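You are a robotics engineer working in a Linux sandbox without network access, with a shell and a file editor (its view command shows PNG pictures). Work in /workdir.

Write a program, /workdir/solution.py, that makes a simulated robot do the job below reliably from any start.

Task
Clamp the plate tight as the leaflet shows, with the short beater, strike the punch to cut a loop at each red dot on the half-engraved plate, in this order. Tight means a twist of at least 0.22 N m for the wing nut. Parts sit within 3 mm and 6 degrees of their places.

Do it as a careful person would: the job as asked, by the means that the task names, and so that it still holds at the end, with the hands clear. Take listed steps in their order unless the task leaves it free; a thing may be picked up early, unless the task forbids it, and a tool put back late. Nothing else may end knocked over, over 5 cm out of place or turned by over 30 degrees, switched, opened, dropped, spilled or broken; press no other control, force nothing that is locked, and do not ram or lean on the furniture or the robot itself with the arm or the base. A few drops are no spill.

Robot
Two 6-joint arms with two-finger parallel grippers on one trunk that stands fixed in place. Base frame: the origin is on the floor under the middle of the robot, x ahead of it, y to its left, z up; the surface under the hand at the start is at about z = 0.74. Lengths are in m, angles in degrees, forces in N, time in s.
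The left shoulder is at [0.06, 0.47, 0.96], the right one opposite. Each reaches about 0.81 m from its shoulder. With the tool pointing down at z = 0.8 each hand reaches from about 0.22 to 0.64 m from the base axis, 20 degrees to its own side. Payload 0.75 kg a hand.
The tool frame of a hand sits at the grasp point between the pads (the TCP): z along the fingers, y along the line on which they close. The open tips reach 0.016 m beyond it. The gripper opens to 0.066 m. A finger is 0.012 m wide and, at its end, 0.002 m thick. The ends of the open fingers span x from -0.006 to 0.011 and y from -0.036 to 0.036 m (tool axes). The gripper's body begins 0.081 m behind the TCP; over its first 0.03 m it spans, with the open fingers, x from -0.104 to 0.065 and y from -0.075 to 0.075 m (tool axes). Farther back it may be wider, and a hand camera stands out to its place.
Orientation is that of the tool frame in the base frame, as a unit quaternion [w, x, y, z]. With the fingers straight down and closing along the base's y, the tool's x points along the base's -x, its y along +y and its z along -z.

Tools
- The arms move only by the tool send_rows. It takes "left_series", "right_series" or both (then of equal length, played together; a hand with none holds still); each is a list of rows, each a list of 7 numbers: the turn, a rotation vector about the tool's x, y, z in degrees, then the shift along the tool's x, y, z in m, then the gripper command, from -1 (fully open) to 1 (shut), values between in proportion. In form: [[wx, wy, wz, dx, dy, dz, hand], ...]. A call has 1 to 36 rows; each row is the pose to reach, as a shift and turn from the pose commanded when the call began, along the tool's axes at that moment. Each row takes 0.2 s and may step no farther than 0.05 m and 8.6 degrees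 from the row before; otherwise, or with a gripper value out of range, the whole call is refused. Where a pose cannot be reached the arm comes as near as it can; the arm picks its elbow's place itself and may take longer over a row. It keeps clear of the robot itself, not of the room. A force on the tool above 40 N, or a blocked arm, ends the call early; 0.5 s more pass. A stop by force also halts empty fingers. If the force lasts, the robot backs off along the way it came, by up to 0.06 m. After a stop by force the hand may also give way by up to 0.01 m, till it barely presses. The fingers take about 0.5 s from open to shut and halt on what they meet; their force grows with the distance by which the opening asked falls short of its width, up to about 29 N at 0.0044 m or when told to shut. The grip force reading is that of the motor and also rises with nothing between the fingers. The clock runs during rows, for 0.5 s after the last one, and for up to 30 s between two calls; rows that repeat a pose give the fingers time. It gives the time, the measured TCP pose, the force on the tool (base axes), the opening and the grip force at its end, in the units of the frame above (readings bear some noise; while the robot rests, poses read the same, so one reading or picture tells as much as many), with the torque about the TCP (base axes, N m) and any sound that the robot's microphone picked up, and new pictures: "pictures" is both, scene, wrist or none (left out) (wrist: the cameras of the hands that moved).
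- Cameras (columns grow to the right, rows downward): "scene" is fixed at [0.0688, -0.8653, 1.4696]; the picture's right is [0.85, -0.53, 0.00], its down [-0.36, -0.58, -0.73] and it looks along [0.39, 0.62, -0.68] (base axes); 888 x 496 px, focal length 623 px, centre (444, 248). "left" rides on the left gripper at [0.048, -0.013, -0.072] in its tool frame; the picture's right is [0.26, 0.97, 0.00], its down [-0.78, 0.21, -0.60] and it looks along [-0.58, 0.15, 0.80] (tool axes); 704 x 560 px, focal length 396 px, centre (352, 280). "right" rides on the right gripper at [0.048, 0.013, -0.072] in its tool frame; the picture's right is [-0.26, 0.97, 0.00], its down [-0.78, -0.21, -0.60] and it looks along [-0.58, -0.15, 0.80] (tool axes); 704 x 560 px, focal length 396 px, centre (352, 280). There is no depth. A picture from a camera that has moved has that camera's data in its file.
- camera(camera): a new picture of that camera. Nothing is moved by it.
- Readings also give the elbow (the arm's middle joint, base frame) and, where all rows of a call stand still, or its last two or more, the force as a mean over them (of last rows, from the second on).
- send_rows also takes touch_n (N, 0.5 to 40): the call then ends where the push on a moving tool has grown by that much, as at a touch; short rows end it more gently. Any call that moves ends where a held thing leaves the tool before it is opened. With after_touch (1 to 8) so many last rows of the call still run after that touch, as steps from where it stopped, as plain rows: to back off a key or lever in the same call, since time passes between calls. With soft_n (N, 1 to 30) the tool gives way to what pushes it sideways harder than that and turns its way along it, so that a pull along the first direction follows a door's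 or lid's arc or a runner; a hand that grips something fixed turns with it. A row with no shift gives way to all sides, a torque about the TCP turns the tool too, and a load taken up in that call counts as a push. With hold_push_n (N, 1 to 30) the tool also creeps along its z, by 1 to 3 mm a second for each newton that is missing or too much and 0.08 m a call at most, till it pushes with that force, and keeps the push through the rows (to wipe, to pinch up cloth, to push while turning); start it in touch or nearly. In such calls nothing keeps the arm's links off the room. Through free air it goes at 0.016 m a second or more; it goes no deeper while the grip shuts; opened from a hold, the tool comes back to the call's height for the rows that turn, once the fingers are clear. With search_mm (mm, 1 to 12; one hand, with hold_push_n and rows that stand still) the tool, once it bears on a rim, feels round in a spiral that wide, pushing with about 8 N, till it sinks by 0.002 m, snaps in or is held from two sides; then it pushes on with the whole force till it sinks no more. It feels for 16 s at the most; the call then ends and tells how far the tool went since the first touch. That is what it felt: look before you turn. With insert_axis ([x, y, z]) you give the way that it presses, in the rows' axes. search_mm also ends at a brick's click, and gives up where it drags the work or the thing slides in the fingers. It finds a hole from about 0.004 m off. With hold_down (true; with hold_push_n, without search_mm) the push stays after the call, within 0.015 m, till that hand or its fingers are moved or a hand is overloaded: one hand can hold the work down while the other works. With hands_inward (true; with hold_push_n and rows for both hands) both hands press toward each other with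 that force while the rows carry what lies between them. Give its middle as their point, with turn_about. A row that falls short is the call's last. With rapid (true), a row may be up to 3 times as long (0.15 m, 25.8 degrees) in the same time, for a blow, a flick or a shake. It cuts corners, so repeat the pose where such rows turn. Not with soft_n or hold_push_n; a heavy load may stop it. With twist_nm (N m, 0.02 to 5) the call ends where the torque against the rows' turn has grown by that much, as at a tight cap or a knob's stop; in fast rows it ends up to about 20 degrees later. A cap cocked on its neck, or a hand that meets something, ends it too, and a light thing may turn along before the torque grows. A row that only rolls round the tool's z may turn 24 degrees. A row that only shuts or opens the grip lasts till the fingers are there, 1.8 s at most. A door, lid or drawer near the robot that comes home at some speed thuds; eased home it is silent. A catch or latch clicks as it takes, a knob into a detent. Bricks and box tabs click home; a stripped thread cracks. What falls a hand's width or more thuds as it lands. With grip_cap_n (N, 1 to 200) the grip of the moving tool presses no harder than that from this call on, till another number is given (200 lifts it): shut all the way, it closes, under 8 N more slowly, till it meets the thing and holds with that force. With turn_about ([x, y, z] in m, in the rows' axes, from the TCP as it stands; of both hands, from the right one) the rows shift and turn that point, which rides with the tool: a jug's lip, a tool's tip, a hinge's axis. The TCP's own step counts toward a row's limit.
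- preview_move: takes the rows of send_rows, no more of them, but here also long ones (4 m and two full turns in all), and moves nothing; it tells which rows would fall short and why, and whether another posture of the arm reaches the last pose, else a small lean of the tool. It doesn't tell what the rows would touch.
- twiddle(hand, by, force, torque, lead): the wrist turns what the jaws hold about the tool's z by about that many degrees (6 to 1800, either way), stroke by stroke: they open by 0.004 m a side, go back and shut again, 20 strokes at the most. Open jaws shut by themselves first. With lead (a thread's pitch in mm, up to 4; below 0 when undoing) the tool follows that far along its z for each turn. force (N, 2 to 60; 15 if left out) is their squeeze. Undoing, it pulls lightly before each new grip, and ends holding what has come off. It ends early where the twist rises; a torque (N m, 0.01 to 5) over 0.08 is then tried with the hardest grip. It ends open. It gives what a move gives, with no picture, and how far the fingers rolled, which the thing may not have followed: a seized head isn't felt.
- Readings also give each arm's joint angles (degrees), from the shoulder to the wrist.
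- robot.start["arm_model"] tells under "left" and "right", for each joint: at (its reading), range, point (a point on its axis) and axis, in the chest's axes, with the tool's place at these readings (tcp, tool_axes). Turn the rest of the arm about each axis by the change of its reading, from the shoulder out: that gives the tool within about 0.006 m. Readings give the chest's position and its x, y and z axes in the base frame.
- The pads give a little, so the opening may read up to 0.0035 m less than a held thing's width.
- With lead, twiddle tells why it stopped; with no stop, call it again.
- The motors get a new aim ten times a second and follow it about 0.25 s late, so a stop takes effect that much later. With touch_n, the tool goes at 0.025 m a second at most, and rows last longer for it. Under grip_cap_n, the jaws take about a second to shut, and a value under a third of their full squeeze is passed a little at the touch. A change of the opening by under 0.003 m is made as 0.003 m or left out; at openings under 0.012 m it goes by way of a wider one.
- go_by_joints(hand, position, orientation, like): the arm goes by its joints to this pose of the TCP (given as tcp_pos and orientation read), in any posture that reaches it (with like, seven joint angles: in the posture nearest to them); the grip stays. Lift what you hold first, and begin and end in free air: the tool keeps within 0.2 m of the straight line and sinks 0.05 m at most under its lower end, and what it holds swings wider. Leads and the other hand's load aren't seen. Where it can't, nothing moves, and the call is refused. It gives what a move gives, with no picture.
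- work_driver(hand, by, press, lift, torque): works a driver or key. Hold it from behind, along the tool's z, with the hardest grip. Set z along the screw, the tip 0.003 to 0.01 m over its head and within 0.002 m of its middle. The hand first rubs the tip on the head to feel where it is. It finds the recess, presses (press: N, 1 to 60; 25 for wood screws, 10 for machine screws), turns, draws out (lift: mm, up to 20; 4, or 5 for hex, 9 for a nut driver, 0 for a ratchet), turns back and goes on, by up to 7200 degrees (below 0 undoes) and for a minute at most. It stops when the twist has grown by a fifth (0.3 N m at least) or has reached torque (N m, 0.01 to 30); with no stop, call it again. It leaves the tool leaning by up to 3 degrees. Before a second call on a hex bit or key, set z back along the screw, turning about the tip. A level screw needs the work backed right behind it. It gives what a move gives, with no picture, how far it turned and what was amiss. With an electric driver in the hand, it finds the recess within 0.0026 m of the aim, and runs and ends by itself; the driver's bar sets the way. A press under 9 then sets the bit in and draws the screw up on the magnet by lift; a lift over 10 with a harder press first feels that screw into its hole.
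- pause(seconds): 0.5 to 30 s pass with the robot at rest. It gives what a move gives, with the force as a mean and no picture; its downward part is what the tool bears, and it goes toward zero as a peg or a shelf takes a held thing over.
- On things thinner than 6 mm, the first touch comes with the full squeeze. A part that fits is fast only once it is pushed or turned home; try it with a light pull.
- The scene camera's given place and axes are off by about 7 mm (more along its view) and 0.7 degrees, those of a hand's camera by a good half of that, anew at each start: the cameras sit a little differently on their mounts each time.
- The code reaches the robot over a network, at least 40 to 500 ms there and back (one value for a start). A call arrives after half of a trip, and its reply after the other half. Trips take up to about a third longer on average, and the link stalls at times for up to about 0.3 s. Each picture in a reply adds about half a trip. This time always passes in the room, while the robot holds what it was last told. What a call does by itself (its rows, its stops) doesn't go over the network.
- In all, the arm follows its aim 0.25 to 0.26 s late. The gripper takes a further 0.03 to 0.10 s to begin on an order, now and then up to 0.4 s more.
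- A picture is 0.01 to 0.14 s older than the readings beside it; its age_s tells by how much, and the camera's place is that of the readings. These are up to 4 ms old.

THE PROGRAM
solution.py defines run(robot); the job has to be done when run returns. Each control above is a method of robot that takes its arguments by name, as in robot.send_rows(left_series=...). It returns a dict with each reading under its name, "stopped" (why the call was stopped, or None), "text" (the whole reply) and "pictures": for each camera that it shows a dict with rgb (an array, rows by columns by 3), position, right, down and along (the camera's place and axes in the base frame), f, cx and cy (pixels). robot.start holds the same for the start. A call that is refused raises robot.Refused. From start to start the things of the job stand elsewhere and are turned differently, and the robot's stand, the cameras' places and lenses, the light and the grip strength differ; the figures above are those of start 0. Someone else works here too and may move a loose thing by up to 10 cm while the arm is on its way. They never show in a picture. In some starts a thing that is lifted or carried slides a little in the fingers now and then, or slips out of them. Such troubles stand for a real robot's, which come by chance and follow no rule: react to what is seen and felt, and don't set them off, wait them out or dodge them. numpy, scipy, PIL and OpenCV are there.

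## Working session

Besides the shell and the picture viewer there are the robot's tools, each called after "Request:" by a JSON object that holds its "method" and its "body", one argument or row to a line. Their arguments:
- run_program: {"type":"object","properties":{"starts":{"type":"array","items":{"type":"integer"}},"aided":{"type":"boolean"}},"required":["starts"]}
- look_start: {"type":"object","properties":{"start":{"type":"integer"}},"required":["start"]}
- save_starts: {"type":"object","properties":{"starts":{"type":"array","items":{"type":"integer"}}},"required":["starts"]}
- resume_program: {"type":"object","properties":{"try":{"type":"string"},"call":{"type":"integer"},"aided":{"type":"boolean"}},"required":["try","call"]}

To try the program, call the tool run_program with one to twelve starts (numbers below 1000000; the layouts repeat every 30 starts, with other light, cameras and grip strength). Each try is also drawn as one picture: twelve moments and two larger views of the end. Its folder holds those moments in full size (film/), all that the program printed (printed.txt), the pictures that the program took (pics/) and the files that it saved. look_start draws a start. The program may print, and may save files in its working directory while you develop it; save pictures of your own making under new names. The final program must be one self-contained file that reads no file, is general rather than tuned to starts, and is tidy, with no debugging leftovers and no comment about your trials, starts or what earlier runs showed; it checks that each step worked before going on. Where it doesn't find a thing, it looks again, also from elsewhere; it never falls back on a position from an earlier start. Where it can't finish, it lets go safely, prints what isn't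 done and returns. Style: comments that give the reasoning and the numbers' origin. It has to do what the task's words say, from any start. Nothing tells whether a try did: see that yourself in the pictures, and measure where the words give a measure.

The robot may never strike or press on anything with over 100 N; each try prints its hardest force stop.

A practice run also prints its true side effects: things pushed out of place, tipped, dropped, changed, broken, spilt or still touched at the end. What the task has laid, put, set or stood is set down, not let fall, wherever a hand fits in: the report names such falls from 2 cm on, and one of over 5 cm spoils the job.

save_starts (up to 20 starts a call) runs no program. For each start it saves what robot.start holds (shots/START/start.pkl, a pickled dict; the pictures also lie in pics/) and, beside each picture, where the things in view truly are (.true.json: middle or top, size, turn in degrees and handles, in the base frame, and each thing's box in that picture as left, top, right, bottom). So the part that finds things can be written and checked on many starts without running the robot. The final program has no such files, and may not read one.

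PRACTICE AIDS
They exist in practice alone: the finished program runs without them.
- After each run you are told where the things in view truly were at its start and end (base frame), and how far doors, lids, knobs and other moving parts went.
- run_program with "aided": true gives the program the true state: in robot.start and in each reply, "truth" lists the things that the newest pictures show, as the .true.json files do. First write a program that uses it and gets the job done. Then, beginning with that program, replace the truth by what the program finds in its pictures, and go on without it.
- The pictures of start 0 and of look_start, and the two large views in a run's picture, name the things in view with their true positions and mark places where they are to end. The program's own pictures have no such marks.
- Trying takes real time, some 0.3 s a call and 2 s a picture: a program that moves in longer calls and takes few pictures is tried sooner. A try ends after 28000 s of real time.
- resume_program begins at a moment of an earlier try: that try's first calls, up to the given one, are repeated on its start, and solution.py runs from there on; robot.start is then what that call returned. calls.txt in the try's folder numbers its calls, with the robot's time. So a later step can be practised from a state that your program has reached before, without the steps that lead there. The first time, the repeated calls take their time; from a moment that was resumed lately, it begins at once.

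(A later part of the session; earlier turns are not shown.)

```bash
cd /workdir; cat src/10_kin.py src/20_shapes.py src/40_arm.py
```

```text
import contextlib
import copy
import itertools
from types import SimpleNamespace

import cv2
import numpy as np
from scipy.optimize import least_squares
from scipy.spatial import ConvexHull
from scipy.spatial.transform import Rotation

MM = 0.001
EX, EY, EZ = np.eye(3)
TABLE = 0.74                                   # height of the table top, from the task


class Failed(Exception):
    """A step did not work out; the message says which."""


class Stopped(Failed):
    """The robot ended a move early."""


class Lost(Failed):
    """A thing is not where it was thought to be, on the table or in the hand."""


class Moved(Lost):
    """A thing was gone when the hand came for it."""

    def __init__(self, thing):
        super().__init__(f"the {thing.name} is not where it was")
        self.thing = thing


def note(*words):
    print(*words, flush=True)


# ----------------------------------------------------------------------------------------------
# Poses (4 x 4 matrices, angles in degrees; everything also works on stacks of them)
# ----------------------------------------------------------------------------------------------

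def unit(v):
    return v / (np.linalg.norm(v, axis=-1, keepdims=True) + 1e-12)


def turn(axis, degrees):
    """Pose that turns about the x, y or z axis (0, 1, 2)."""
    a = np.radians(degrees)
    T = np.zeros(np.shape(a) + (4, 4))
    i, j = (axis + 1) % 3, (axis + 2) % 3
    T[..., axis, axis] = T[..., 3, 3] = 1
    T[..., i, i] = T[..., j, j] = np.cos(a)
    T[..., j, i] = np.sin(a)
    T[..., i, j] = -np.sin(a)
    return T


def shift(x, y=None, z=None):
    """Pose that shifts by a vector, or by three numbers."""
    v = np.asarray(x, float) if y is None else np.stack(np.broadcast_arrays(x, y, z), -1)
    T = np.zeros(v.shape[:-1] + (4, 4)) + np.eye(4)
    T[..., :3, 3] = v
    return T


def twist(v):
    """Pose from a shift and a rotation vector in radians (six numbers)."""
    T = shift(v[:3])
    T[:3, :3] = Rotation.from_rotvec(v[3:]).as_matrix()
    return T


def untwist(T):
    return np.concatenate([pos(T), Rotation.from_matrix(T[..., :3, :3]).as_rotvec()], -1)


def inv(T):
    return np.linalg.inv(T)


def pos(T):
    return T[..., :3, 3]


def apply(T, points):
    return points @ np.swapaxes(T[..., :3, :3], -1, -2) + T[..., None, :3, 3]


def angle_between(a, b):
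    return np.degrees(np.arccos(np.clip((unit(a) * unit(b)).sum(-1), -1, 1)))


def heading(v):
    return np.degrees(np.arctan2(v[..., 1], v[..., 0]))


def wrap(degrees, period=360):
    return (degrees + period / 2) % period - period / 2


def about(point, T):
    """The motion T, carried out about a point instead of the origin."""
    return shift(point) @ T @ shift(-np.asarray(point))


def pointing(yaw, pitch=0.0):
    """Tool axes with the fingers down and closing across `yaw`, then tipped forward by `pitch`."""
    return turn(2, yaw) @ turn(1, 180 - np.asarray(pitch, float))


# ----------------------------------------------------------------------------------------------
# Arm kinematics. Lengths and joint ranges are those of robot.start["arm_model"]; the left arm's
# joints 1, 4 and 6 count the other way round.
# ----------------------------------------------------------------------------------------------

SIDES = ("left", "right")
SHOULDER = {"left": np.array([0.06, 0.47, 0.96]), "right": np.array([0.06, -0.47, 0.96])}
JOINT_SIGN = {"left": np.array([-1, 1, 1, -1, 1, -1.0]), "right": np.ones(6)}
UPPER_ARM, FOREARM, HAND = np.array([0.05955, 0, 0.3]), 0.3, 0.2
# Ranges with room for offsets and friction. The elbow stays bent by 9 degrees and the wrist by
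# 14, since rows are poses and a straight elbow or wrist leaves the joints undetermined.
Q_LOW = np.array([-100, -60, 20, -165, 14, -168.0])
Q_HIGH = np.array([100, 69, 165, 165, 121, 168.0])


def links(side, q):
    """Frames after each of the six joints; the last one is the tool's."""
    waist = shift(SHOULDER[side]) @ turn(2, q[..., 0])
    upper = waist @ turn(1, q[..., 1])
    fore = upper @ shift(UPPER_ARM) @ turn(1, q[..., 2])
    rolled = fore @ shift(FOREARM * EZ) @ turn(2, q[..., 3])
    wrist = rolled @ turn(1, q[..., 4])
    return waist, upper, fore, rolled, wrist, wrist @ shift(HAND * EZ) @ turn(2, q[..., 5])


def fk(side, q):
    return links(side, q)[-1]


def ik(side, T):
    """Joint angles for tool poses, elbow up. Where the arm is too short it is stretched out straight."""
    w = pos(T) - HAND * T[..., :3, 2] - SHOULDER[side]
    upper, crook = np.linalg.norm(UPPER_ARM), np.arctan2(UPPER_ARM[0], UPPER_ARM[2])
    c = ((w ** 2).sum(-1) - upper ** 2 - FOREARM ** 2) / (2 * upper * FOREARM)
    bend = np.arccos(np.clip(c, -1, 1))
    lean = (np.arctan2(np.hypot(w[..., 0], w[..., 1]), w[..., 2])
            - np.arctan2(FOREARM * np.sin(bend), upper + FOREARM * np.cos(bend)))
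    q1, q2, q3 = heading(w), np.degrees(lean - crook), np.degrees(bend + crook)
    M = turn(1, -q2 - q3) @ turn(2, -q1) @ T
    q5 = np.degrees(np.arccos(np.clip(M[..., 2, 2], -1, 1)))
    q6 = np.degrees(np.arctan2(M[..., 2, 1], -M[..., 2, 0]))
    return np.stack([q1, q2, q3, heading(M[..., :3, 2]), q5, q6], -1)


def joint_room(q):
    """Degrees left to the nearest end of a joint's range; below zero if out of reach."""
    return np.minimum(q - Q_LOW, Q_HIGH - q).min(-1)


def posture(side, T, near, point=np.zeros(3), keep=()):
    """Joint angles for a tool pose. At the end of the reach, or with some joints kept as in `near`,
    the hand tips a little instead, so that `point` (tool frame) still gets to its place."""
    q = ik(side, T)
    if joint_room(q) >= 0 and not keep:
        return q
    if keep or abs(q - near).max() < 45:
        q = np.array(near)
    free = np.setdiff1d(range(6), keep)

    def misses(x):
        q[free] = x
        F = fk(side, q)
        return np.r_[pos((F - T) @ shift(point)) / (0.1 * MM), np.degrees(untwist(F @ inv(T))[3:])]

    low, high = Q_LOW[free], Q_HIGH[free]
    q[free] = least_squares(misses, np.clip(q[free], low + 1e-3, high - 1e-3), bounds=(low, high), max_nfev=40).x
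    return q


def jacobian(side, q):
    """Shift (m) and turn (rad) of the tool, in base axes, for one degree of each joint."""
    frames = links(side, q)
    axes = np.array([T[:3, k] for T, k in zip(frames, (2, 1, 1, 2, 1, 2))])
    arms = pos(frames[-1]) - np.array([pos(T) for T in frames])
    return np.radians(np.c_[np.cross(axes, arms), axes].T)


def gravity_torque(side, q, load):
    """N m on each joint from the links (about 0.8, 0.7 and 0.9 kg) and a load at the TCP."""
    frames = links(side, q)
    s, e, w, t = (pos(frames[k]) for k in (1, 2, 3, 5))
    masses = [(0.8, s + 0.7 * (e - s), 1), (0.73, e + 0.55 * (w - e), 2),
              (0.9, w + 0.4 * (t - w), 5), (load, t, 5)]
    return np.array([sum(np.cross(c - pos(T), -9.81 * m * EZ) @ T[:3, k]
                         for m, c, last in masses if j <= last)
                     for j, (T, k) in enumerate(zip(frames, (2, 1, 1, 2, 1, 2)))])


# ----------------------------------------------------------------------------------------------
# Shapes. Each thing is a few convex solids; they give its outline in a picture, what it hides
# and what a hand must keep clear of. Sizes are in mm, measured with the hand cameras.
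# ----------------------------------------------------------------------------------------------

class Solid:
    def __init__(self, corners, contrast=None):
        """`contrast`: how it differs from its surroundings in (lightness, redness, yellowness)."""
        hull = ConvexHull(np.asarray(corners, float) * MM)
        self.corners = hull.points[np.sort(hull.vertices)]
        self.planes = hull.equations[np.unique(hull.equations.round(5), axis=0, return_index=True)[1]]
        self.contrast = contrast

    def depth(self, points):
        """Distance outside the solid (too small near its edges, which is the safe side)."""
        return (points @ self.planes[:, :3].T + self.planes[:, 3]).max(-1)

    def roof(self, T, x, y):
        """Height of the solid's top over these places when it stands at T; zero beside it."""
        n = self.planes[:, :3] @ T[:3, :3].T
        n[abs(n[:, 2]) < 1e-6, 2] = 1e-6
        z = (n @ pos(T) - self.planes[:, 3] - x[..., None] * n[:, 0] - y[..., None] * n[:, 1]) / n[:, 2]
        top = z[..., n[:, 2] > 0].min(-1)
        return np.where(top >= z[..., n[:, 2] < 0].max(-1), top, 0)

    def hides(self, eye, points, margin):
        """Whether the solid, grown by a margin, lies between the eye and each point."""
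        start = self.planes[:, :3] @ eye + self.planes[:, 3] - margin
        slope = (points - eye) @ self.planes[:, :3].T
        t = -start / np.where(abs(slope) < 1e-9, 1e-9, slope)
        enters = np.where(slope < -1e-9, t, 0).max(1)
        leaves = np.where(slope >= -1e-9, t, 1).min(1)
        return enters < np.minimum(leaves, 1)


def circle(radius, z, at=(0, 0), n=48):
    a = np.arange(n) * 2 * np.pi / n
    return np.c_[at[0] + radius * np.cos(a), at[1] + radius * np.sin(a), np.full(n, z)]


def lathe(profile, at=(0, 0), n=48):
    """Corners of a round solid from (radius, height) pairs."""
    return np.concatenate([circle(r, z, at, n) for r, z in profile])


def box(x, y, z):
    return np.array([(a, b, c) for a in x for b in y for c in z], float)


class Rim:
    """A circular edge that is not on the outline: round a hole, or where two faces meet.

    `half` says where it shows, on the side "near" to the eye, "far" from it or "all" round;
    `facing` is the way (up 1, down -1) from which it can be seen at all.
    """

    def __init__(self, radius, z, half, contrast=None, at=(0, 0), facing=1):
        self.radius, self.half, self.contrast, self.facing = radius * MM, half, contrast, facing
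        self.centre = np.array([at[0], at[1], z]) * MM


class Shape:
    def __init__(self, solids, rims=(), outlined=None, hollow=None, blur=1.2):
        """`outlined`: the solids whose outline is looked for; `hollow`: radius and floor of a hole;
        `blur`: pixels by which an edge may lie off the outline."""
        self.solids, self.rims, self.hollow, self.blur = list(solids), list(rims), hollow, blur
        self.outlined = self.solids if outlined is None else list(outlined)
        self.corners = np.concatenate([s.corners for s in self.solids])
        self.middle = (self.corners.min(0) + self.corners.max(0)) / 2
        self.radius = np.linalg.norm(self.corners - self.middle, axis=1).max()

    def plain(self, blur):
        """The shape for views in which its colour is lost in shade or glare: any edge will do."""
        return Shape([Solid(solid.corners / MM) for solid in self.solids], blur=blur)


def cover(solid, step):
    """Points on a solid's surface, about `step` apart, its corners among them."""
    found = []
    for a, b, c in solid.corners[ConvexHull(solid.corners).simplices]:
        n = int(max(np.linalg.norm([a - b, b - c, c - a], axis=1)) / step * 1.5) + 1
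        u, v = np.nonzero(np.add.outer(np.arange(n + 1), np.arange(n + 1)) <= n)
        found.append(a + np.outer(u / n, b - a) + np.outer(v / n, c - a))
    found = np.concatenate(found)
    return np.r_[solid.corners, found[np.unique(np.floor(found / step), axis=0, return_index=True)[1]]]


# Contrasts of the materials against the grey table and the brown block.
GOLD, BLUE, BROWN, PALE = (0.25, 0, 0.8), (0, -0.6, -0.6), (0, 1.5, 0), (1, 0, 0)
STEEL_ON_WOOD, TEAL = (0.15, -1.2, 0), (0, -1, 0)

# The block's frame is at the middle of its top, with x towards the stud farthest from the robot.
BLOCK_HEIGHT, BLOCK_RADIUS = 30, 151.4
STUD_CIRCLE, STUD_HEIGHT, SOCKET_CIRCLE, SOCKET_HEIGHT, SCREW_CIRCLE = 108, 68.4, 135, 9.5, 125
STATIONS = (0, 120, -120)


def polar(radius, degrees):
    return radius * np.array([np.cos(np.radians(degrees)), np.sin(np.radians(degrees))])


def block_shape(stud_contrast):
    slab = Solid(lathe([(BLOCK_RADIUS, -BLOCK_HEIGHT), (BLOCK_RADIUS, -1)], n=72))
    seen = [Solid(lathe([(53.4, 0), (53.4, 4.7)], n=72), PALE)]
    dark = tuple(-np.array(PALE))
    rims = [Rim(BLOCK_RADIUS, -1, "far", BROWN), Rim(25.5, 5.3, "near", dark), Rim(25.5, 0, "far", dark)]
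    for a in STATIONS:
        seen.append(Solid(lathe([(12.6, 0), (12.6, SOCKET_HEIGHT)], polar(SOCKET_CIRCLE, a)), (0.4, 0, 0.6)))
        seen.append(Solid(lathe([(3.85, 0), (3.85, STUD_HEIGHT - 1), (2.9, STUD_HEIGHT)],
                                polar(STUD_CIRCLE, a), 24), stud_contrast))
        rims.append(Rim(5.5, 0.5, "all", (0.5, -1, 0), polar(SCREW_CIRCLE, a + 60)))
    return Shape([slab] + seen, rims, outlined=seen)


BLOCK = block_shape(STEEL_ON_WOOD)
BLOCK_CLOSE = block_shape(None)                 # seen from low down, a stud has anything behind it


def turned_shape(radius, height, chamfer):
    """A steel cylinder. Its colour is the table's, but the top's chamfer always shows."""
    profile = [(radius - chamfer, 0), (radius, chamfer), (radius, height - chamfer), (radius - chamfer, height)]
    return Shape([Solid(lathe(profile))],
                 [Rim(radius, height - chamfer, "near", PALE), Rim(radius, chamfer, "near", PALE, facing=-1)],
                 blur=1.9)


def beater_section(x, half_width, height, radius, inset=0):
    """Corners of a cut across the beater: a box with round edges."""
    return np.concatenate([circle(radius - inset, x, (y, z), 12)[:, [2, 0, 1]]
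                           for y in (radius - half_width, half_width - radius) for z in (radius, height - radius)])


# Every part's frame is at the middle of its foot, with z up as it sits in the finished job.
ANVIL = turned_shape(25, 18, 1)
POST = turned_shape(9, 40, 1)
RING = Shape([Solid(lathe([(70.4, 0), (72, 1.6), (72, 16.4), (70.4, 18)], n=72), BROWN)],
             [Rim(54.5, 16.4, "near", (0, -1.5, 0)), Rim(54.5, 1.6, "far", (0, -1.5, 0))], hollow=(54.5, 0))
DOT_CIRCLE, DOT_ANGLES, PLATE_FLOOR = 52, (154, 180, 206), 9
DOTS = np.array([[*polar(DOT_CIRCLE, a), PLATE_FLOOR] for a in DOT_ANGLES]) * MM
PLATE = Shape([Solid(lathe([(74, 0), (80, 8), (85.5, 26), (84, 28)], n=72))],
              [Rim(85.1, 26.4, "all", (0.7, 0, 0.6)), Rim(82.6, 26.4, "all", (-0.7, 0, -0.3))]
              + [Rim(3, PLATE_FLOOR, "all", (0, 1, -0.5), polar(DOT_CIRCLE, a)) for a in DOT_ANGLES],
              outlined=[], hollow=(77, PLATE_FLOOR))
STRAP = Shape([Solid(box((-34, 34), (-9, 9), (0, 12)), BLUE)],
              [Rim(4.5, 12, "all", (-1, 0, 0)), Rim(4.5, 0, "all", (-1, 0, 0), facing=-1)])
WING = ((6.8, 2.5), (16.2, 6.4), (20.8, 14), (20.2, 21.7), (19.2, 24.2), (15.9, 25.5), (12, 24.6), (6.9, 11))
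NUT = Shape([Solid(lathe([(9.7, 0), (7.8, 10.8)], n=32), GOLD)]
            + [Solid([(s * x, y, z) for x, z in WING for y in (-2.3, 2.3)], GOLD) for s in (1, -1)])
BEATER = Shape([Solid(np.concatenate([beater_section(*s) for s in sections]), BROWN) for sections in (
    ((125, 27.3, 44.3, 10, 5.5), (123.3, 27.3, 44.3, 10, 1.7), (119, 27.3, 44.3, 10), (68, 26.5, 43.3, 10),
     (-64, 15.9, 31, 7.5)),
    ((-63, 15.9, 31, 7.5), (-122, 15.8, 28.5, 7.5), (-125, 15.8, 28.5, 7.5, 2)))], blur=2)
PUNCH = Shape([Solid(lathe([(1, 10), (3.7, 21), (4.7, 30), (5.45, 46), (6.7, 97)], n=24), TEAL),
               Solid(lathe([(6.7, 97), (8.1, 113), (8.2, 117), (6.2, 119.3), (3, 120)], n=24)),
               Solid(lathe([(0.3, 0), (1, 10)], n=24))], blur=1.6)
STAND = Shape([Solid(lathe([(30, 0), (32, 2), (32, 40), (30, 42)]), (0, 0.6, 0.8))])
PUNCH_IN_STAND = 6 * MM                         # the floor of the stand's hole
LEAFLET = Shape([Solid([(x, y, z) for y in (-210, 210) for x, z in ((0, 0), (0, 8), (110, 265), (193, 0))], PALE)])

# The hand in tool axes. A finger is a wedge that thickens from its tip; it is given for a shut
# hand and moves out by half the opening. The slim one is what the hand's own camera sees of it.
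TIP, PAD_X, MAX_OPENING = 16 * MM, 2.8 * MM, 0.066
FINGER = Solid(np.concatenate([box((2.8 - w, 2.8 + w), y, (z,)) for w, y, z in (
    (5, (0, 2), 16), (11, (0, 10), 0), (24, (3.5, 26), -30), (31, (5, 38), -46), (24, (7, 40), -66))]))
SLIM_FINGER = Solid(np.r_[box((-2.0, 7.7), (0, 2.1), (16,)), box((-28.5, 34.2), (7.0,), (-60,)),
                          box((-18, 23.6), (33.3,), (-60,))], (-1, 0, 0))
FINGER_EDGES = (((16.3, 18.9, -25), (7.9, 2.5, 15)), ((6.7, 0.07, 16), (-1, -0.05, 15.7)),
                ((-2.4, 0.05, 14.7), (-16.3, 3.8, -25)))
HAND_BODY = [Solid(box((-26, 22), (-88, 88), (-93, -64))),                        # rail
             Solid(np.r_[box((20, 66), (-25, 25), (-86, -72)), box((40, 62), (-22, 22), (-64,))]),  # camera
             Solid(np.r_[box((-126, -40), (-38, 38), (-130, -108)), box((-116, -96), (-38, 38), (-88,))]),
             Solid(box((-42, 32), (-36, 36), (-215, -92)))]                        # motor and wrist

# The robot's own deck and turrets (base frame), as near as it lets a hand come to them.
TRUNK = Shape([Solid(box((0, 175), (-700, 700), (700, 833)))]
              + [Solid(lathe([(112, 700), (112, 990)], at[:2] / MM, 24)) for at in SHOULDER.values()])


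def both_fingers(opening):
    return [flip @ shift(0, opening / 2, 0) for flip in (np.eye(4), np.diag([1, -1, 1, 1.0]))]


def arm_shapes(side, q, opening):
    """Forearm, hand and fingers as (shape, pose) pairs."""
    frames = links(side, q)
    return ([(Shape([Solid(lathe([(45, 0), (45, 330)], n=8))]), frames[2]), (Shape(HAND_BODY), frames[5])]
            + [(Shape([FINGER]), frames[5] @ T) for T in both_fingers(opening)])


# ----------------------------------------------------------------------------------------------
# Moving an arm. Plans are in true joint angles; the motors read these less the calibrated
# offsets, and are commanded that much further as their friction will hold them back.
# ----------------------------------------------------------------------------------------------

def quaternion_pose(p, q):
    T = shift(p)
    T[:3, :3] = Rotation.from_quat([*q[1:], q[0]]).as_matrix()
    return T


class Arm:
    def __init__(self, robot, side):
        self.robot, self.side = robot, side
        self.offsets = np.zeros(6)
        self.hold, self.load = None, 0.0        # what is in the hand, and its mass in kg
        self.grip = -1.0
        self.learned = np.zeros((2, 6))         # lag beyond the model, going up and going down
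        self.read(robot.start)
        picture = robot.start["pictures"][side]
        camera = shift(picture["position"])
        axes = np.array([picture[k] for k in ("right", "down", "along")]).T
        camera[:3, :3] = Rotation.from_matrix(axes).as_matrix()
        self.nominal_mount = inv(self.reported) @ camera
        self.mount = self.nominal_mount.copy()
        self.rebase(self.reported, self.motors)

    def rebase(self, command, command_q):
        self.command, self.command_q = command, command_q.copy()
        self.aim = command_q + self.offsets     # the posture that the command is meant to give
        self.way = np.zeros(6)                  # the way each joint last went

    # -- readings --

    def read(self, reply):
        self.reply, s = reply, self.side
        self.reported = quaternion_pose(reply[s + "_tcp_pos"], reply[s + "_orientation"])
        self.opening, self.force = reply[s + "_gripper_width"], np.array(reply[s + "_ft_force"])
        self.twist = self.reported[:3, 2] @ reply[s + "_ft_torque"]     # N m about the fingers' axis
        # The angles are rounded to 0.1 degrees, which is 1 mm at the tool; the pose refines them.
        q = np.delete(reply[s + "_joint angles"], 2) * JOINT_SIGN[s]
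        T = fk(s, q)
        miss = np.r_[pos(self.reported) - pos(T), untwist(self.reported @ inv(T))[3:]]
        weight = 1 / np.array([1e-4] * 3 + [1e-3] * 3)
        J = jacobian(s, q) * weight[:, None]
        self.motors = q + np.linalg.solve(J.T @ J + np.eye(6) / 0.05 ** 2, J.T @ (miss * weight))

    @property
    def q(self):
        return self.motors + self.offsets

    @property
    def tool(self):
        return fk(self.side, self.q)

    def look(self):
        """A picture with the arm at rest."""
        self.view = View(self, self.send([self.command], pictures="wrist")["pictures"][self.side])
        return self.view

    # -- commands --

    def sync(self, q):
        """Goes to a posture by an absolute command; rows are relative, so this anchors them."""
        T = fk(self.side, q - self.offsets)
        x, y, z, w = Rotation.from_matrix(T[:3, :3]).as_quat().tolist()
        like = np.insert(q * JOINT_SIGN[self.side], 2, 0).tolist()
        self.read(self.robot.go_by_joints(hand=self.side, position=pos(T).tolist(),
                                          orientation=[w, x, y, z], like=like))
        self.rebase(T, q - self.offsets)

    def send(self, poses, **options):
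        """Commands these poses, one a row, in as many calls as it takes."""
        for first in range(0, len(poses), 36):
            batch = poses[first:first + 36]
            steps = untwist(inv(self.command) @ np.array(batch))
            rows = np.c_[np.degrees(steps[:, 3:]), steps[:, :3], np.full(len(batch), self.grip)]
            self.read(self.robot.send_rows(**{self.side + "_series": rows.tolist()}, **options))
            if self.reply["stopped"]:
                # After a stop the robot takes the measured pose as its command.
                self.rebase(self.reported, self.motors)
                trouble = Lost if "left the tool" in self.reply["stopped"] else Stopped
                raise trouble(self.reply["stopped"])
            self.command = batch[-1]
        return self.reply

    def lag(self, q, way):
        """Degrees by which each motor comes to rest off its command, going one way or the other.

        Measured in slow moves through free air; it grows with the torque that a joint bears.
        """
        g = gravity_torque(self.side, q, self.load)
        up = [-0.13, 0.085 * g[1] - 0.4, -0.15, 0.5 * g[3] - 0.15, 0.5 * g[4] - 0.1, -0.1]
        down = [0.15, 0.24 * g[1] + 0.6, 0.15 * g[2], 0.5 * g[3] + 0.15, 0.5 * g[4] + 0.28, 0.1]
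        return np.where(way > 0, up + self.learned[0], down + self.learned[1])

    def drive(self, q, path, speed, hold=1, **options):
        """Commands the way from posture q through others, at so many metres a row at the most."""
        command_q, way, poses = self.command_q, self.way, [self.command]
        for goal in path:
            change = goal - q
            moves = abs(change) > 0.03          # a third of an encoder step
            way = np.where(moves, np.sign(change), way)
            span = np.linalg.norm(pos(fk(self.side, q)) - pos(fk(self.side, goal)))
            rows = int(np.ceil(max(span / speed, abs(change).max() / speed / 400, 1)))
            for k in range(1, rows + 1):
                via = q + change * k / rows
                aim = np.where(moves, via - self.offsets - self.lag(via, way), command_q)
                # A row may step 0.05 m and 8.6 degrees, or 24 if it only rolls; a rapid one thrice that.
                span, most = untwist(inv(poses[-1]) @ fk(self.side, aim)), 8.2 if moves[:5].any() else 23
                share = max(np.linalg.norm(span[:3]) / 0.047, np.degrees(np.linalg.norm(span[3:])) / most)
                n = int(share / (3 if options.get("rapid") else 1)) + 1
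                poses += [fk(self.side, command_q + (aim - command_q) * i / n) for i in range(1, n + 1)]
                command_q = aim
            q = np.where(moves, goal, q)
        self.send(poses[1:] + poses[-1:] * hold, **options)
        self.command_q, self.way, self.aim = command_q, way, q

    def follow(self, path, speed=0.04, **options):
        """Moves through postures in free air."""
        leg = path[-1] - ([self.q] + list(path))[-2]
        self.drive(self.q, path, speed, **options)
        # Only slow last legs show the friction; fast ones overshoot.
        if speed <= 0.015:
            miss = np.clip(self.q - self.aim, -0.5, 0.5) * (abs(leg) > 0.4) * 0.35
            self.learned = np.clip(self.learned + [miss * (self.way > 0), miss * (self.way < 0)], -0.8, 0.8)

    def ease(self, path, speed=0.004, **options):
        """Slow moves in or near contact. They go on from the last aim and not from the readings,
        so the soft joints give way to what the hand meets."""
        self.drive(self.aim, path, speed, **options)

    def relax(self):
        """Takes the strain off whatever the hand touches: the joints are told to stay where they are."""
        q = self.q
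        self.command_q = self.motors - (self.lag(q, np.ones(6)) + self.lag(q, -np.ones(6))) / 2
        self.send([fk(self.side, self.command_q)])
        self.aim, self.way = q, np.zeros(6)

    def stir(self, radius):
        """Draws a small level circle with waist and wrist, while shoulder and elbow keep their push."""
        share = np.array([0.3, 0, 0, 1, 1, 0])
        steer = share[:, None] * np.linalg.pinv(jacobian(self.side, self.aim)[:2] * share)
        middle = self.aim
        self.ease([middle + steer @ polar(radius, a) for a in range(0, 361, 45)] + [middle], 0.01)

    def dipped(self, q, depth):
        """The posture in which the shoulder alone has taken the tool down by so much."""
        return q + np.array([0, depth / -jacobian(self.side, q)[2, 1], 0, 0, 0, 0])

    def descend(self, landing, beyond=0.0, speed=0.003):
        """Comes down to a posture by the shoulder, and is told to go `beyond` it. Small steps first
        take up the friction, which varies by several millimetres; the rest is then followed exactly."""
        start, drop = self.tool[2, 3], self.tool[2, 3] - fk(self.side, landing)[2, 3]
        self.drive(self.q, [self.dipped(self.q, 2.5 * MM)], speed)
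        for _ in range(6):
            if start - self.tool[2, 3] > MM:
                break
            self.ease([self.dipped(self.aim, 2.5 * MM)], speed)
        self.ease([self.dipped(self.aim, max(drop - start + self.tool[2, 3], 0) + beyond)], speed)

    def line_up(self, T, height, point=np.zeros(3), tolerance=0.6 * MM):
        """Gets ready to come down onto a pose by the shoulder alone; gives the posture down there.

        The shoulder moves smoothly, but the other joints stick and then jump by half a degree,
        some 2 mm at the tool. So they are set beforehand: the wrist is drawn back and brought up
        again till the shoulder's arc takes `point` (tool frame) through its place.
        """
        hover = self.dipped(posture(self.side, T, self.q, point), -height)
        change = np.where(abs(hover - self.q) > [0.3, 0.15, 0.7, 2, 2, 2], hover - self.q, 0)
        if change.any():
            self.follow([self.q + change], 0.01)
        for attempt in range(8):
            landing = posture(self.side, T, self.q, point, keep=(0, 2, 3, 4, 5))
            miss = np.linalg.norm(pos((fk(self.side, landing) - T) @ shift(point)))
            change = (posture(self.side, T, self.q, point, keep=(0, 2)) - self.q) * [0, 0, 0, 1, 1, 1]
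            if attempt == 7 or (miss < tolerance * (1 + attempt / 6) and abs(change).max() < 1):
                dbg("line_up", attempt, miss * 1e3)
                return landing
            moves = abs(change) > [1, 1, 1, 0.1, 0.1, 0.4]
            self.follow([self.q + (change - 1.1) * moves, self.q + change * moves], 0.008)

    def line(self, start, end, step=0.015, **how):
        """Postures along a straight line between two tool poses, without the first."""
        span = np.r_[pos(end) - pos(start), untwist(end @ inv(start))[3:]]
        n = int(max(np.linalg.norm(span[:3]) / step, np.degrees(np.linalg.norm(span[3:])) / 10)) + 1
        path = [self.q]
        for k in range(1, n + 1):
            path.append(posture(self.side, about(pos(start), twist(span * k / n)) @ start, path[-1], **how))
        return path[1:]

    def rise(self, height, speed=0.012):
        self.follow(self.line(self.tool, shift(height * EZ) @ self.tool, 0.01), speed)

    def open_to(self, opening):
        """Sets the fingers' opening for the moves that follow."""
        self.grip = float(np.clip(1 - 2 * opening / MAX_OPENING, -1, 1))

    def set_grip(self, opening, **options):
        """Opens or shuts the fingers with the arm at rest."""
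        self.open_to(opening)
        self.send([self.command] * 3, **options)
```

```bash
cd /workdir; cat src/30_vision.py src/50_calib.py
```

```text
# ----------------------------------------------------------------------------------------------
# Fitting shapes to pictures
# ----------------------------------------------------------------------------------------------

def features(colours):
    """Lightness, redness and yellowness as log ratios, so that the light's strength drops out."""
    c = np.log(colours + 10)
    return np.stack([c.mean(-1), c[..., 0] - c[..., 1], c[..., 1] - c[..., 2]], -1)


def sample(image, uv):
    """The image at pixel positions of any array shape."""
    flat = uv.reshape(-1, 2).astype(np.float32)
    rows = np.resize(flat, (len(flat) // 1000 + 1, 1000, 2))
    values = cv2.remap(image, rows[..., 0], rows[..., 1], cv2.INTER_LINEAR, borderMode=cv2.BORDER_REPLICATE)
    return values.reshape(rows.shape[0] * 1000, -1)[:len(flat)].reshape(uv.shape[:-1] + image.shape[2:])


class View:
    """A picture from a hand camera, with the arm's state when it was taken."""

    def __init__(self, arm, picture):
        self.arm, self.motors, self.opening = arm, arm.motors.copy(), arm.opening
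        self.image = cv2.GaussianBlur(picture["rgb"].astype(np.float32), (0, 0), 0.6)
        light = features(self.image)[..., 0]
        self.grain = np.median(abs(light - cv2.GaussianBlur(light, (0, 0), 2))[light > np.median(light)])
        self.f = picture["f"]
        self.centre = np.array([picture["cx"], picture["cy"]]) - 0.5     # pixels count from their middles
        self.locate()

    def locate(self):
        """Takes the camera's place from the arm's latest calibration."""
        self.tool = fk(self.arm.side, self.motors + self.arm.offsets)
        self.camera = self.tool @ self.arm.mount

    def project(self, points):
        v = (points - pos(self.camera)) @ self.camera[:3, :3]
        return v[..., :2] / np.maximum(v[..., 2:], 0.005) * self.f + self.centre

    def inside(self, uv, border=0.0):
        size = np.array(self.image.shape[1::-1])
        return ((uv > border) & (uv < size - 1 - border)).all(-1)

    def on_plane(self, uv, z):
        """Where the rays through these pixels meet the level plane at height z."""
        d = (np.asarray(uv, float) - self.centre) / self.f
        rays = np.concatenate([d, np.ones(d.shape[:-1] + (1,))], -1) @ self.camera[:3, :3].T
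        return pos(self.camera) + rays * ((z - pos(self.camera)[2]) / np.minimum(rays[..., 2:], -1e-3))

    def fingers(self):
        return [(SLIM_FINGER, self.tool @ T) for T in both_fingers(self.opening)]

    def hidden(self, points, others=(), margin=1.5 * MM):
        """Which points lie behind the camera's own fingers or behind other (solid, pose) pairs."""
        hidden = np.zeros(len(points), bool)
        for solid, T in self.fingers() + list(others):
            back = inv(T)
            hidden |= solid.hides(apply(back, pos(self.camera)[None])[0], apply(back, points), margin)
        return hidden

    def runs_across(self, uv, normals):
        """Whether the picture changes along the normals there, and not so much sideways."""
        spots = uv[:, None] + np.array([[-1], [0], [1]]) * normals[:, None]
        changes = [(features(sample(self.image, spots + way[:, None]))
                    - features(sample(self.image, spots - way[:, None]))) ** 2
                   for way in (1.5 * normals, 1.5 * normals[:, ::-1] * [1, -1])]
        return changes[0].sum((1, 2)) > 3 * changes[1].sum((1, 2))

    def find_edges(self, uv, normals, contrasts, reach):
        """Along each normal, the offset in pixels of the best edge within reach, and its strength."""
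        t = np.arange(-reach - 2.5, reach + 2.51, 0.5)
        line = uv[:, None] + t[:, None] * normals[:, None]
        along = (normals[:, ::-1] * [1, -1])[:, None]
        profile = sum(sample(self.image, line + s * along) for s in (-1, 0, 1)) / 3
        F = features(profile)
        step = (F[:, 1:-9] + F[:, 3:-7] - F[:, 7:-3] - F[:, 9:-1]) / 2
        # Where no contrast is known any step counts, less the gentle slope of a shadow round it.
        slope = (F[:, :-10] + F[:, 1:-9] - F[:, 3:-7] - F[:, 2:-8]
                 + F[:, 7:-3] + F[:, 8:-2] - F[:, 9:-1] - F[:, 10:]) / 2
        strength = np.where(contrasts.any(1)[:, None], (step * contrasts[:, None]).sum(-1),
                            np.linalg.norm((step - 0.5 * slope) * [1.5, 1.5, 1], axis=-1))
        t = t[5:-5]
        best = np.argmax(strength * (1 - 0.4 * (t / reach) ** 2), 1)
        k = np.arange(len(best))
        # The logarithm would pull an edge to its dark side, so the plain colours place it.
        window = profile[k[:, None], best[:, None] + np.arange(1, 10)]
        fall = np.einsum("nkc,nc->nk", window[:, :-1] - window[:, 1:], window[:, 0] - window[:, -1])
        fall = np.maximum(fall, 0) ** 2
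        fine = fall @ (np.arange(8) - 3.5) * 0.5 / (fall.sum(1) + 1e-9)
        return t[best] + fine, strength[k, best]


def outline(view, shape, T, spacing=4.0):
    """Points on a shape's edges as a view sees it: in its own frame, with normals and contrasts."""
    eye = apply(inv(T), pos(view.camera)[None])[0]
    found = []
    for solid in shape.outlined:
        uv = view.project(apply(T, solid.corners))
        a = cv2.convexHull(uv.astype(np.float32), returnPoints=False)[:, 0]
        b = np.roll(a, -1)
        length = np.linalg.norm(uv[b] - uv[a], axis=1)
        ends = np.cumsum(length)
        s = np.arange(0, ends[-1], max(spacing, ends[-1] / 150))
        k = np.searchsorted(ends, s, side="right")
        part = (1 - (ends[k] - s) / length[k])[:, None]
        points = solid.corners[a[k]] * (1 - part) + solid.corners[b[k]] * part
        normals = unit((uv[b] - uv[a])[k][:, ::-1] * [1, -1])
        normals *= np.sign(((uv[a[k]] - uv.mean(0)) * normals).sum(1))[:, None]
        keep = np.ones(len(points), bool)
        for other in shape.solids:
            if other is not solid:
                # Outlines of one material merge, so there the solid behind counts too.
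                merge = other.contrast == solid.contrast
                keep &= ~other.hides(eye, eye + (points - eye) * (2 if merge else 0.99), 0.2 * MM)
        found.append((points[keep], normals[keep], solid.contrast))
    for rim in shape.rims:
        if (eye - rim.centre)[2] * rim.facing <= 0:
            continue
        pixels = 2 * np.pi * rim.radius * view.f / np.linalg.norm(eye - rim.centre)
        out = circle(1, 0, n=int(np.clip(pixels / spacing, 12, 200)))
        points = rim.centre + rim.radius * out
        toward = (unit(eye - points) * out).sum(1)
        keep = {"near": toward > 0.03, "far": toward < -0.03, "all": toward > -2}[rim.half]
        for solid in shape.solids:
            if solid.depth(rim.centre) > MM or rim.radius > 0.1:
                keep &= ~solid.hides(eye, eye + (points - eye) * 0.98, 0.2 * MM)
        uv = view.project(apply(T, points))
        normals = unit((np.roll(uv, 1, 0) - np.roll(uv, -1, 0))[:, ::-1] * [1, -1])
        normals *= np.sign(((view.project(apply(T, points + 1e-4 * out)) - uv) * normals).sum(1))[:, None]
        found.append((points[keep], normals[keep], rim.contrast))
    return (np.concatenate([p for p, _, _ in found]), np.concatenate([n for _, n, _ in found]),
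            np.concatenate([np.tile(c or (0, 0, 0), (len(p), 1)) for p, _, c in found]))


class Fit:
    """A fitted pose; `match` is the share of the `count` expected edge points that were found."""

    def __init__(self, pose, match, count, information):
        self.pose, self.match, self.count, self.information = pose, match, count, information


def freedom(shifts, turns, axes=np.eye(4)):
    """How far a fit may stray from its guess (mm, degrees, along some axes), as an information matrix."""
    A = np.kron(np.eye(2), axes[:3, :3])
    return A @ np.diag(np.r_[np.array(shifts) * MM, np.radians(turns)] ** -2.0) @ A.T


def fit_shape(views, shape, guess, prior, reaches=(12, 8, 5, 3, 3), others=(), start=None):
    """Moves a shape from a guessed pose till its outline lies on the edges in the views."""
    T = (guess if start is None else start).copy()
    match, count, H = 0.0, 0, prior
    for reach in reaches:
        pairs, count = [], 0
        for view in views:
            points, normals, contrasts = outline(view, shape, T)
            uv = view.project(apply(T, points))
            seen = view.inside(uv, 4)
            seen[seen] = ~view.hidden(apply(T, points[seen]), others)
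            if seen.sum() >= 4:
                offsets, strength = view.find_edges(uv[seen], normals[seen], contrasts[seen], reach)
                # Bare steel on the grey table gives the faintest edges; grain stays under this.
                edge = strength > np.where(contrasts[seen].any(1), 0.12, np.clip(14 * view.grain, 0.06, 0.12))
                target = uv[seen] + offsets[:, None] * normals[seen]
                edge &= contrasts[seen].any(1) | view.runs_across(target, normals[seen])
                pairs.append((view, points[seen][edge], normals[seen][edge], target[edge]))
                count += seen.sum()
        if not pairs:
            return Fit(T, 0.0, 0, prior)
        for _ in range(4):
            residual, slopes = [], []
            for view, points, normals, target in pairs:
                P = apply(T, points)
                v = (P - pos(view.camera)) @ view.camera[:3, :3]
                g = np.c_[normals, -(normals * v[:, :2]).sum(1) / v[:, 2]] * (view.f / v[:, 2:])
                g = g @ view.camera[:3, :3].T
                residual.append(((view.project(P) - target) * normals).sum(1))
                slopes.append(np.c_[g, np.cross(P - pos(T), g)])
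            residual, slopes = np.concatenate(residual), np.concatenate(slopes)
            # Neighbouring points share their errors, so they count with three times their scatter.
            scatter = max(0.5, reach / 5)
            weight = 1 / (1 + (residual / scatter) ** 2) / (3 * scatter) ** 2
            H = slopes.T * weight @ slopes + prior
            strayed = np.r_[pos(T) - pos(guess), untwist(T @ inv(guess))[3:]]
            step = -np.linalg.solve(H, slopes.T * weight @ residual + prior @ strayed)
            T = about(pos(T), twist(step)) @ T
        match = (abs(residual) < shape.blur).sum() / count
    return Fit(T, match, count, H)


class Chart:
    """A level plane as a grid, onto which views are laid so that searches are in metres."""

    def __init__(self, low, high, z, cell):
        x, y = (np.arange(a, b, cell) for a, b in zip(low, high))
        self.points = np.stack(np.broadcast_arrays(x[:, None], y[None], z), -1)
        self.cell = cell

    def lay(self, view, others=()):
        """The view's features on the grid, and where the grid is in sight."""
        uv = view.project(self.points)
        clear = np.ones(view.image.shape[:2], np.float32)
        for k, (solid, T) in enumerate(view.fingers() + list(others)):
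            corners = apply(T, solid.corners)
            if ((corners - pos(view.camera)) @ view.camera[:3, 2]).min() > 0 or k < 2:
                hull = cv2.convexHull(np.clip(view.project(corners), -3000, 3000).astype(np.int32))
                cv2.fillConvexPoly(clear, hull, 0)
                cv2.polylines(clear, [hull], True, 0, 13 if k < 2 else 5)
        return features(sample(view.image, uv)), (sample(clear, uv) > 0.99) & view.inside(uv, 2)

    def band(self, values, seen, inner, outer):
        """Mean of the values seen between two radii (mm) round each cell, and the share seen."""
        n = int(outer * MM / self.cell) + 1
        r = np.hypot(*np.mgrid[-n:n + 1, -n:n + 1]) * self.cell / MM
        kernel = ((r >= inner) & (r <= outer)).astype(np.float32)
        total, share = (cv2.filter2D(a.astype(np.float32), -1, kernel / kernel.sum(),
                                     borderType=cv2.BORDER_CONSTANT) for a in (values * seen, seen))
        return total / np.maximum(share, 0.05), share

    def peak(self, score):
        return self.points[np.unravel_index(np.argmax(score), score.shape)]


# ----------------------------------------------------------------------------------------------
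# Calibration. The block is fixed and its shape is known, so each picture of it tells where the
# camera truly is. Constant joint offsets and a shifted camera mount explain that to 0.3 mm.
# ----------------------------------------------------------------------------------------------

BLOCK_TOP = TABLE + BLOCK_HEIGHT * MM


def spot_block(view, near=None):
    """Finds the block in one view by its brown disc, pale middle ring and brass sockets."""
    low, high = ((0.15, -0.45), (0.85, 0.45)) if near is None else (near[:2] - 0.22, near[:2] + 0.22)
    chart = Chart(low, high, BLOCK_TOP + 4 * MM, 2 * MM)
    F, seen = chart.lay(view)
    ring, ring_seen = chart.band(F[..., 0], seen, 29, 50)
    wood = np.maximum(chart.band(F[..., 0], seen, 0, 22)[0], chart.band(F[..., 0], seen, 57, 75)[0])
    disc, disc_seen = chart.band(F[..., 1], seen, 60, 145)
    brown = disc - chart.band(F[..., 1], seen, 158, 180)[0]
    score = np.minimum(ring - wood, 0.7) + 2 * brown - (ring_seen < 0.5) - (disc_seen < 0.3)
    if score.max() < 0.4:
        return None
    centre = chart.peak(score) * [1, 1, 0] + BLOCK_TOP * EZ
    yaws = np.arange(-60, 60, 1.5)
    rims = np.concatenate([circle(11, SOCKET_HEIGHT, polar(SOCKET_CIRCLE, a), 16) for a in STATIONS]) * MM
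    brass = cv2.GaussianBlur(features(view.image) @ np.array([0.2, -0.5, 1], np.float32), (0, 0), 4)
    yaw = yaws[sample(brass, view.project(apply(shift(centre) @ turn(2, yaws), rims))).mean(1).argmax()]
    guess = shift(centre) @ turn(2, yaw)
    fit = fit_shape([view], BLOCK, guess, freedom([15] * 3, [4] * 3), (18, 14, 10, 6, 4, 3, 3))
    return fit if fit.match > 0.6 and fit.count > 120 else None


def spot_fingers(views):
    """Where the camera sits on the hand, from the open fingers' outline: the mount and its weights.

    The fingers stay put from view to view, so the mean of the views shows them on a plain ground.
    """
    view = copy.copy(views[0])
    view.image, view.camera = np.mean([v.image for v in views], 0), view.arm.nominal_mount
    edges = np.concatenate([np.linspace(a, b, 16) for a, b in FINGER_EDGES]) * MM
    ways = np.repeat([np.subtract(b, a) for a, b in FINGER_EDGES], 16, 0) * MM / 50
    points, ahead = (np.concatenate([apply(T, edges + sign * k * ways) for T, sign in
                                     zip(both_fingers(view.opening), (1, -1))]) for k in (0, 1))
    normals = unit((view.project(points) - view.project(ahead))[:, ::-1] * [1, -1])
    light = cv2.GaussianBlur(features(view.image)[..., 0], (0, 0), 1.5)
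    shifts = np.mgrid[-10:11, -10:11, -12:13].reshape(3, -1).T * MM
    uv = view.project(points + shifts[:, None])
    steps = np.clip(sample(light, uv + 2 * normals) - sample(light, uv - 2 * normals), -0.2, 0.4)
    x = np.r_[shifts[(steps * view.inside(uv)).mean(1).argmax()], 0, 0, 0]
    sizes = np.r_[[4 * MM] * 3, np.radians([0.25] * 3)]
    for reach in (6, 4, 3):
        uv = view.project(apply(twist(x), points))
        offsets, strength = view.find_edges(uv, normals, np.tile(SLIM_FINGER.contrast, (len(uv), 1)), reach)
        found = (strength > 0.15) & view.inside(uv, 5)

        def misses(x):
            gap = ((view.project(apply(twist(x), points)) - uv) * normals).sum(1) - offsets
            return np.r_[gap[found] / 0.5, x / sizes]

        result = least_squares(misses, x, loss="cauchy", x_scale=sizes)
        x = result.x
    if (abs(result.fun[:-6]) < 1).sum() < 0.6 * len(points):
        return None
    return inv(twist(x)) @ view.camera, np.linalg.cholesky(result.jac.T @ result.jac).T / 2


class Calibration:
    def __init__(self, arms):
        self.arms = arms
        self.sightings = []                     # (side, motors, block as the camera saw it, weights)
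        self.mounts = {}                        # side: (mount from the fingers' outline, weights)
        self.block = None
        self.x = np.zeros(4 + 12 * len(arms))

    def add(self, view, fit):
        # The encoders' steps of 0.09 degrees blur each camera pose by about 0.4 mm and 0.08 degrees.
        spread = inv(fit.information) + inv(freedom([0.4] * 3, [0.08] * 3))
        self.sightings.append((view.arm.side, view.motors, inv(view.camera) @ fit.pose,
                               np.linalg.cholesky(inv(spread)).T))
        if self.block is None:
            self.x[:4] = *pos(fit.pose)[:2], BLOCK_TOP, heading(fit.pose[:3, 0])
        self.solve()

    def unpack(self, x):
        arms = {}
        for k, (side, arm) in enumerate(self.arms.items()):
            own = x[4 + 12 * k:16 + 12 * k]
            arms[side] = own[:6], twist(np.r_[own[6:9] * MM, np.radians(own[9:])]) @ arm.nominal_mount
        return shift(x[:3]) @ turn(2, x[3]), arms

    def solve(self):
        # Expected sizes: offsets of the three big joints, of the wrist, mount shift (mm) and turn.
        sizes = np.tile([0.3] * 3 + [2.5] * 3 + [4] * 3 + [0.25] * 3, len(self.arms))
        groups = {side: [np.array(c) for c in zip(*[s[1:] for s in self.sightings if s[0] == side])]
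                  for side in self.arms}

        def misses(x):
            block, arms = self.unpack(x)
            out = [x[4:] / sizes, [(x[2] - BLOCK_TOP) / (0.5 * MM)]]
            out += [weights @ untwist(mount @ inv(arms[side][1])) for side, (mount, weights) in self.mounts.items()]
            for side, group in groups.items():
                if group:
                    motors, seen, weights = group
                    T = fk(side, motors + arms[side][0]) @ arms[side][1] @ seen
                    miss = np.c_[pos(T) - pos(block), untwist(T @ inv(block))[:, 3:]]
                    out.append(np.einsum("nij,nj->ni", weights, miss).ravel())
            return np.concatenate(out)

        result = least_squares(misses, self.x, loss="soft_l1", f_scale=2, x_scale=np.r_[[MM] * 3, 0.2, sizes])
        self.x, self.misfit = result.x, np.sqrt(np.mean(result.fun ** 2))
        self.block, arms = self.unpack(self.x)
        for side, arm in self.arms.items():
            arm.offsets, arm.mount = arms[side]


def viewpoint(arm, target, distance, yaw, pitch, lean=0.0):
    """Tool pose whose camera has a target above the middle of its picture, clear of the fingers."""
    axes = turn(2, yaw) @ turn(0, lean) @ pointing(0, pitch)
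    sight = arm.mount @ shift(distance * unit(np.array([0, -0.15 if arm.grip < -0.5 else -0.38, 1])))
    return shift(target - pos(axes @ sight)) @ axes
```

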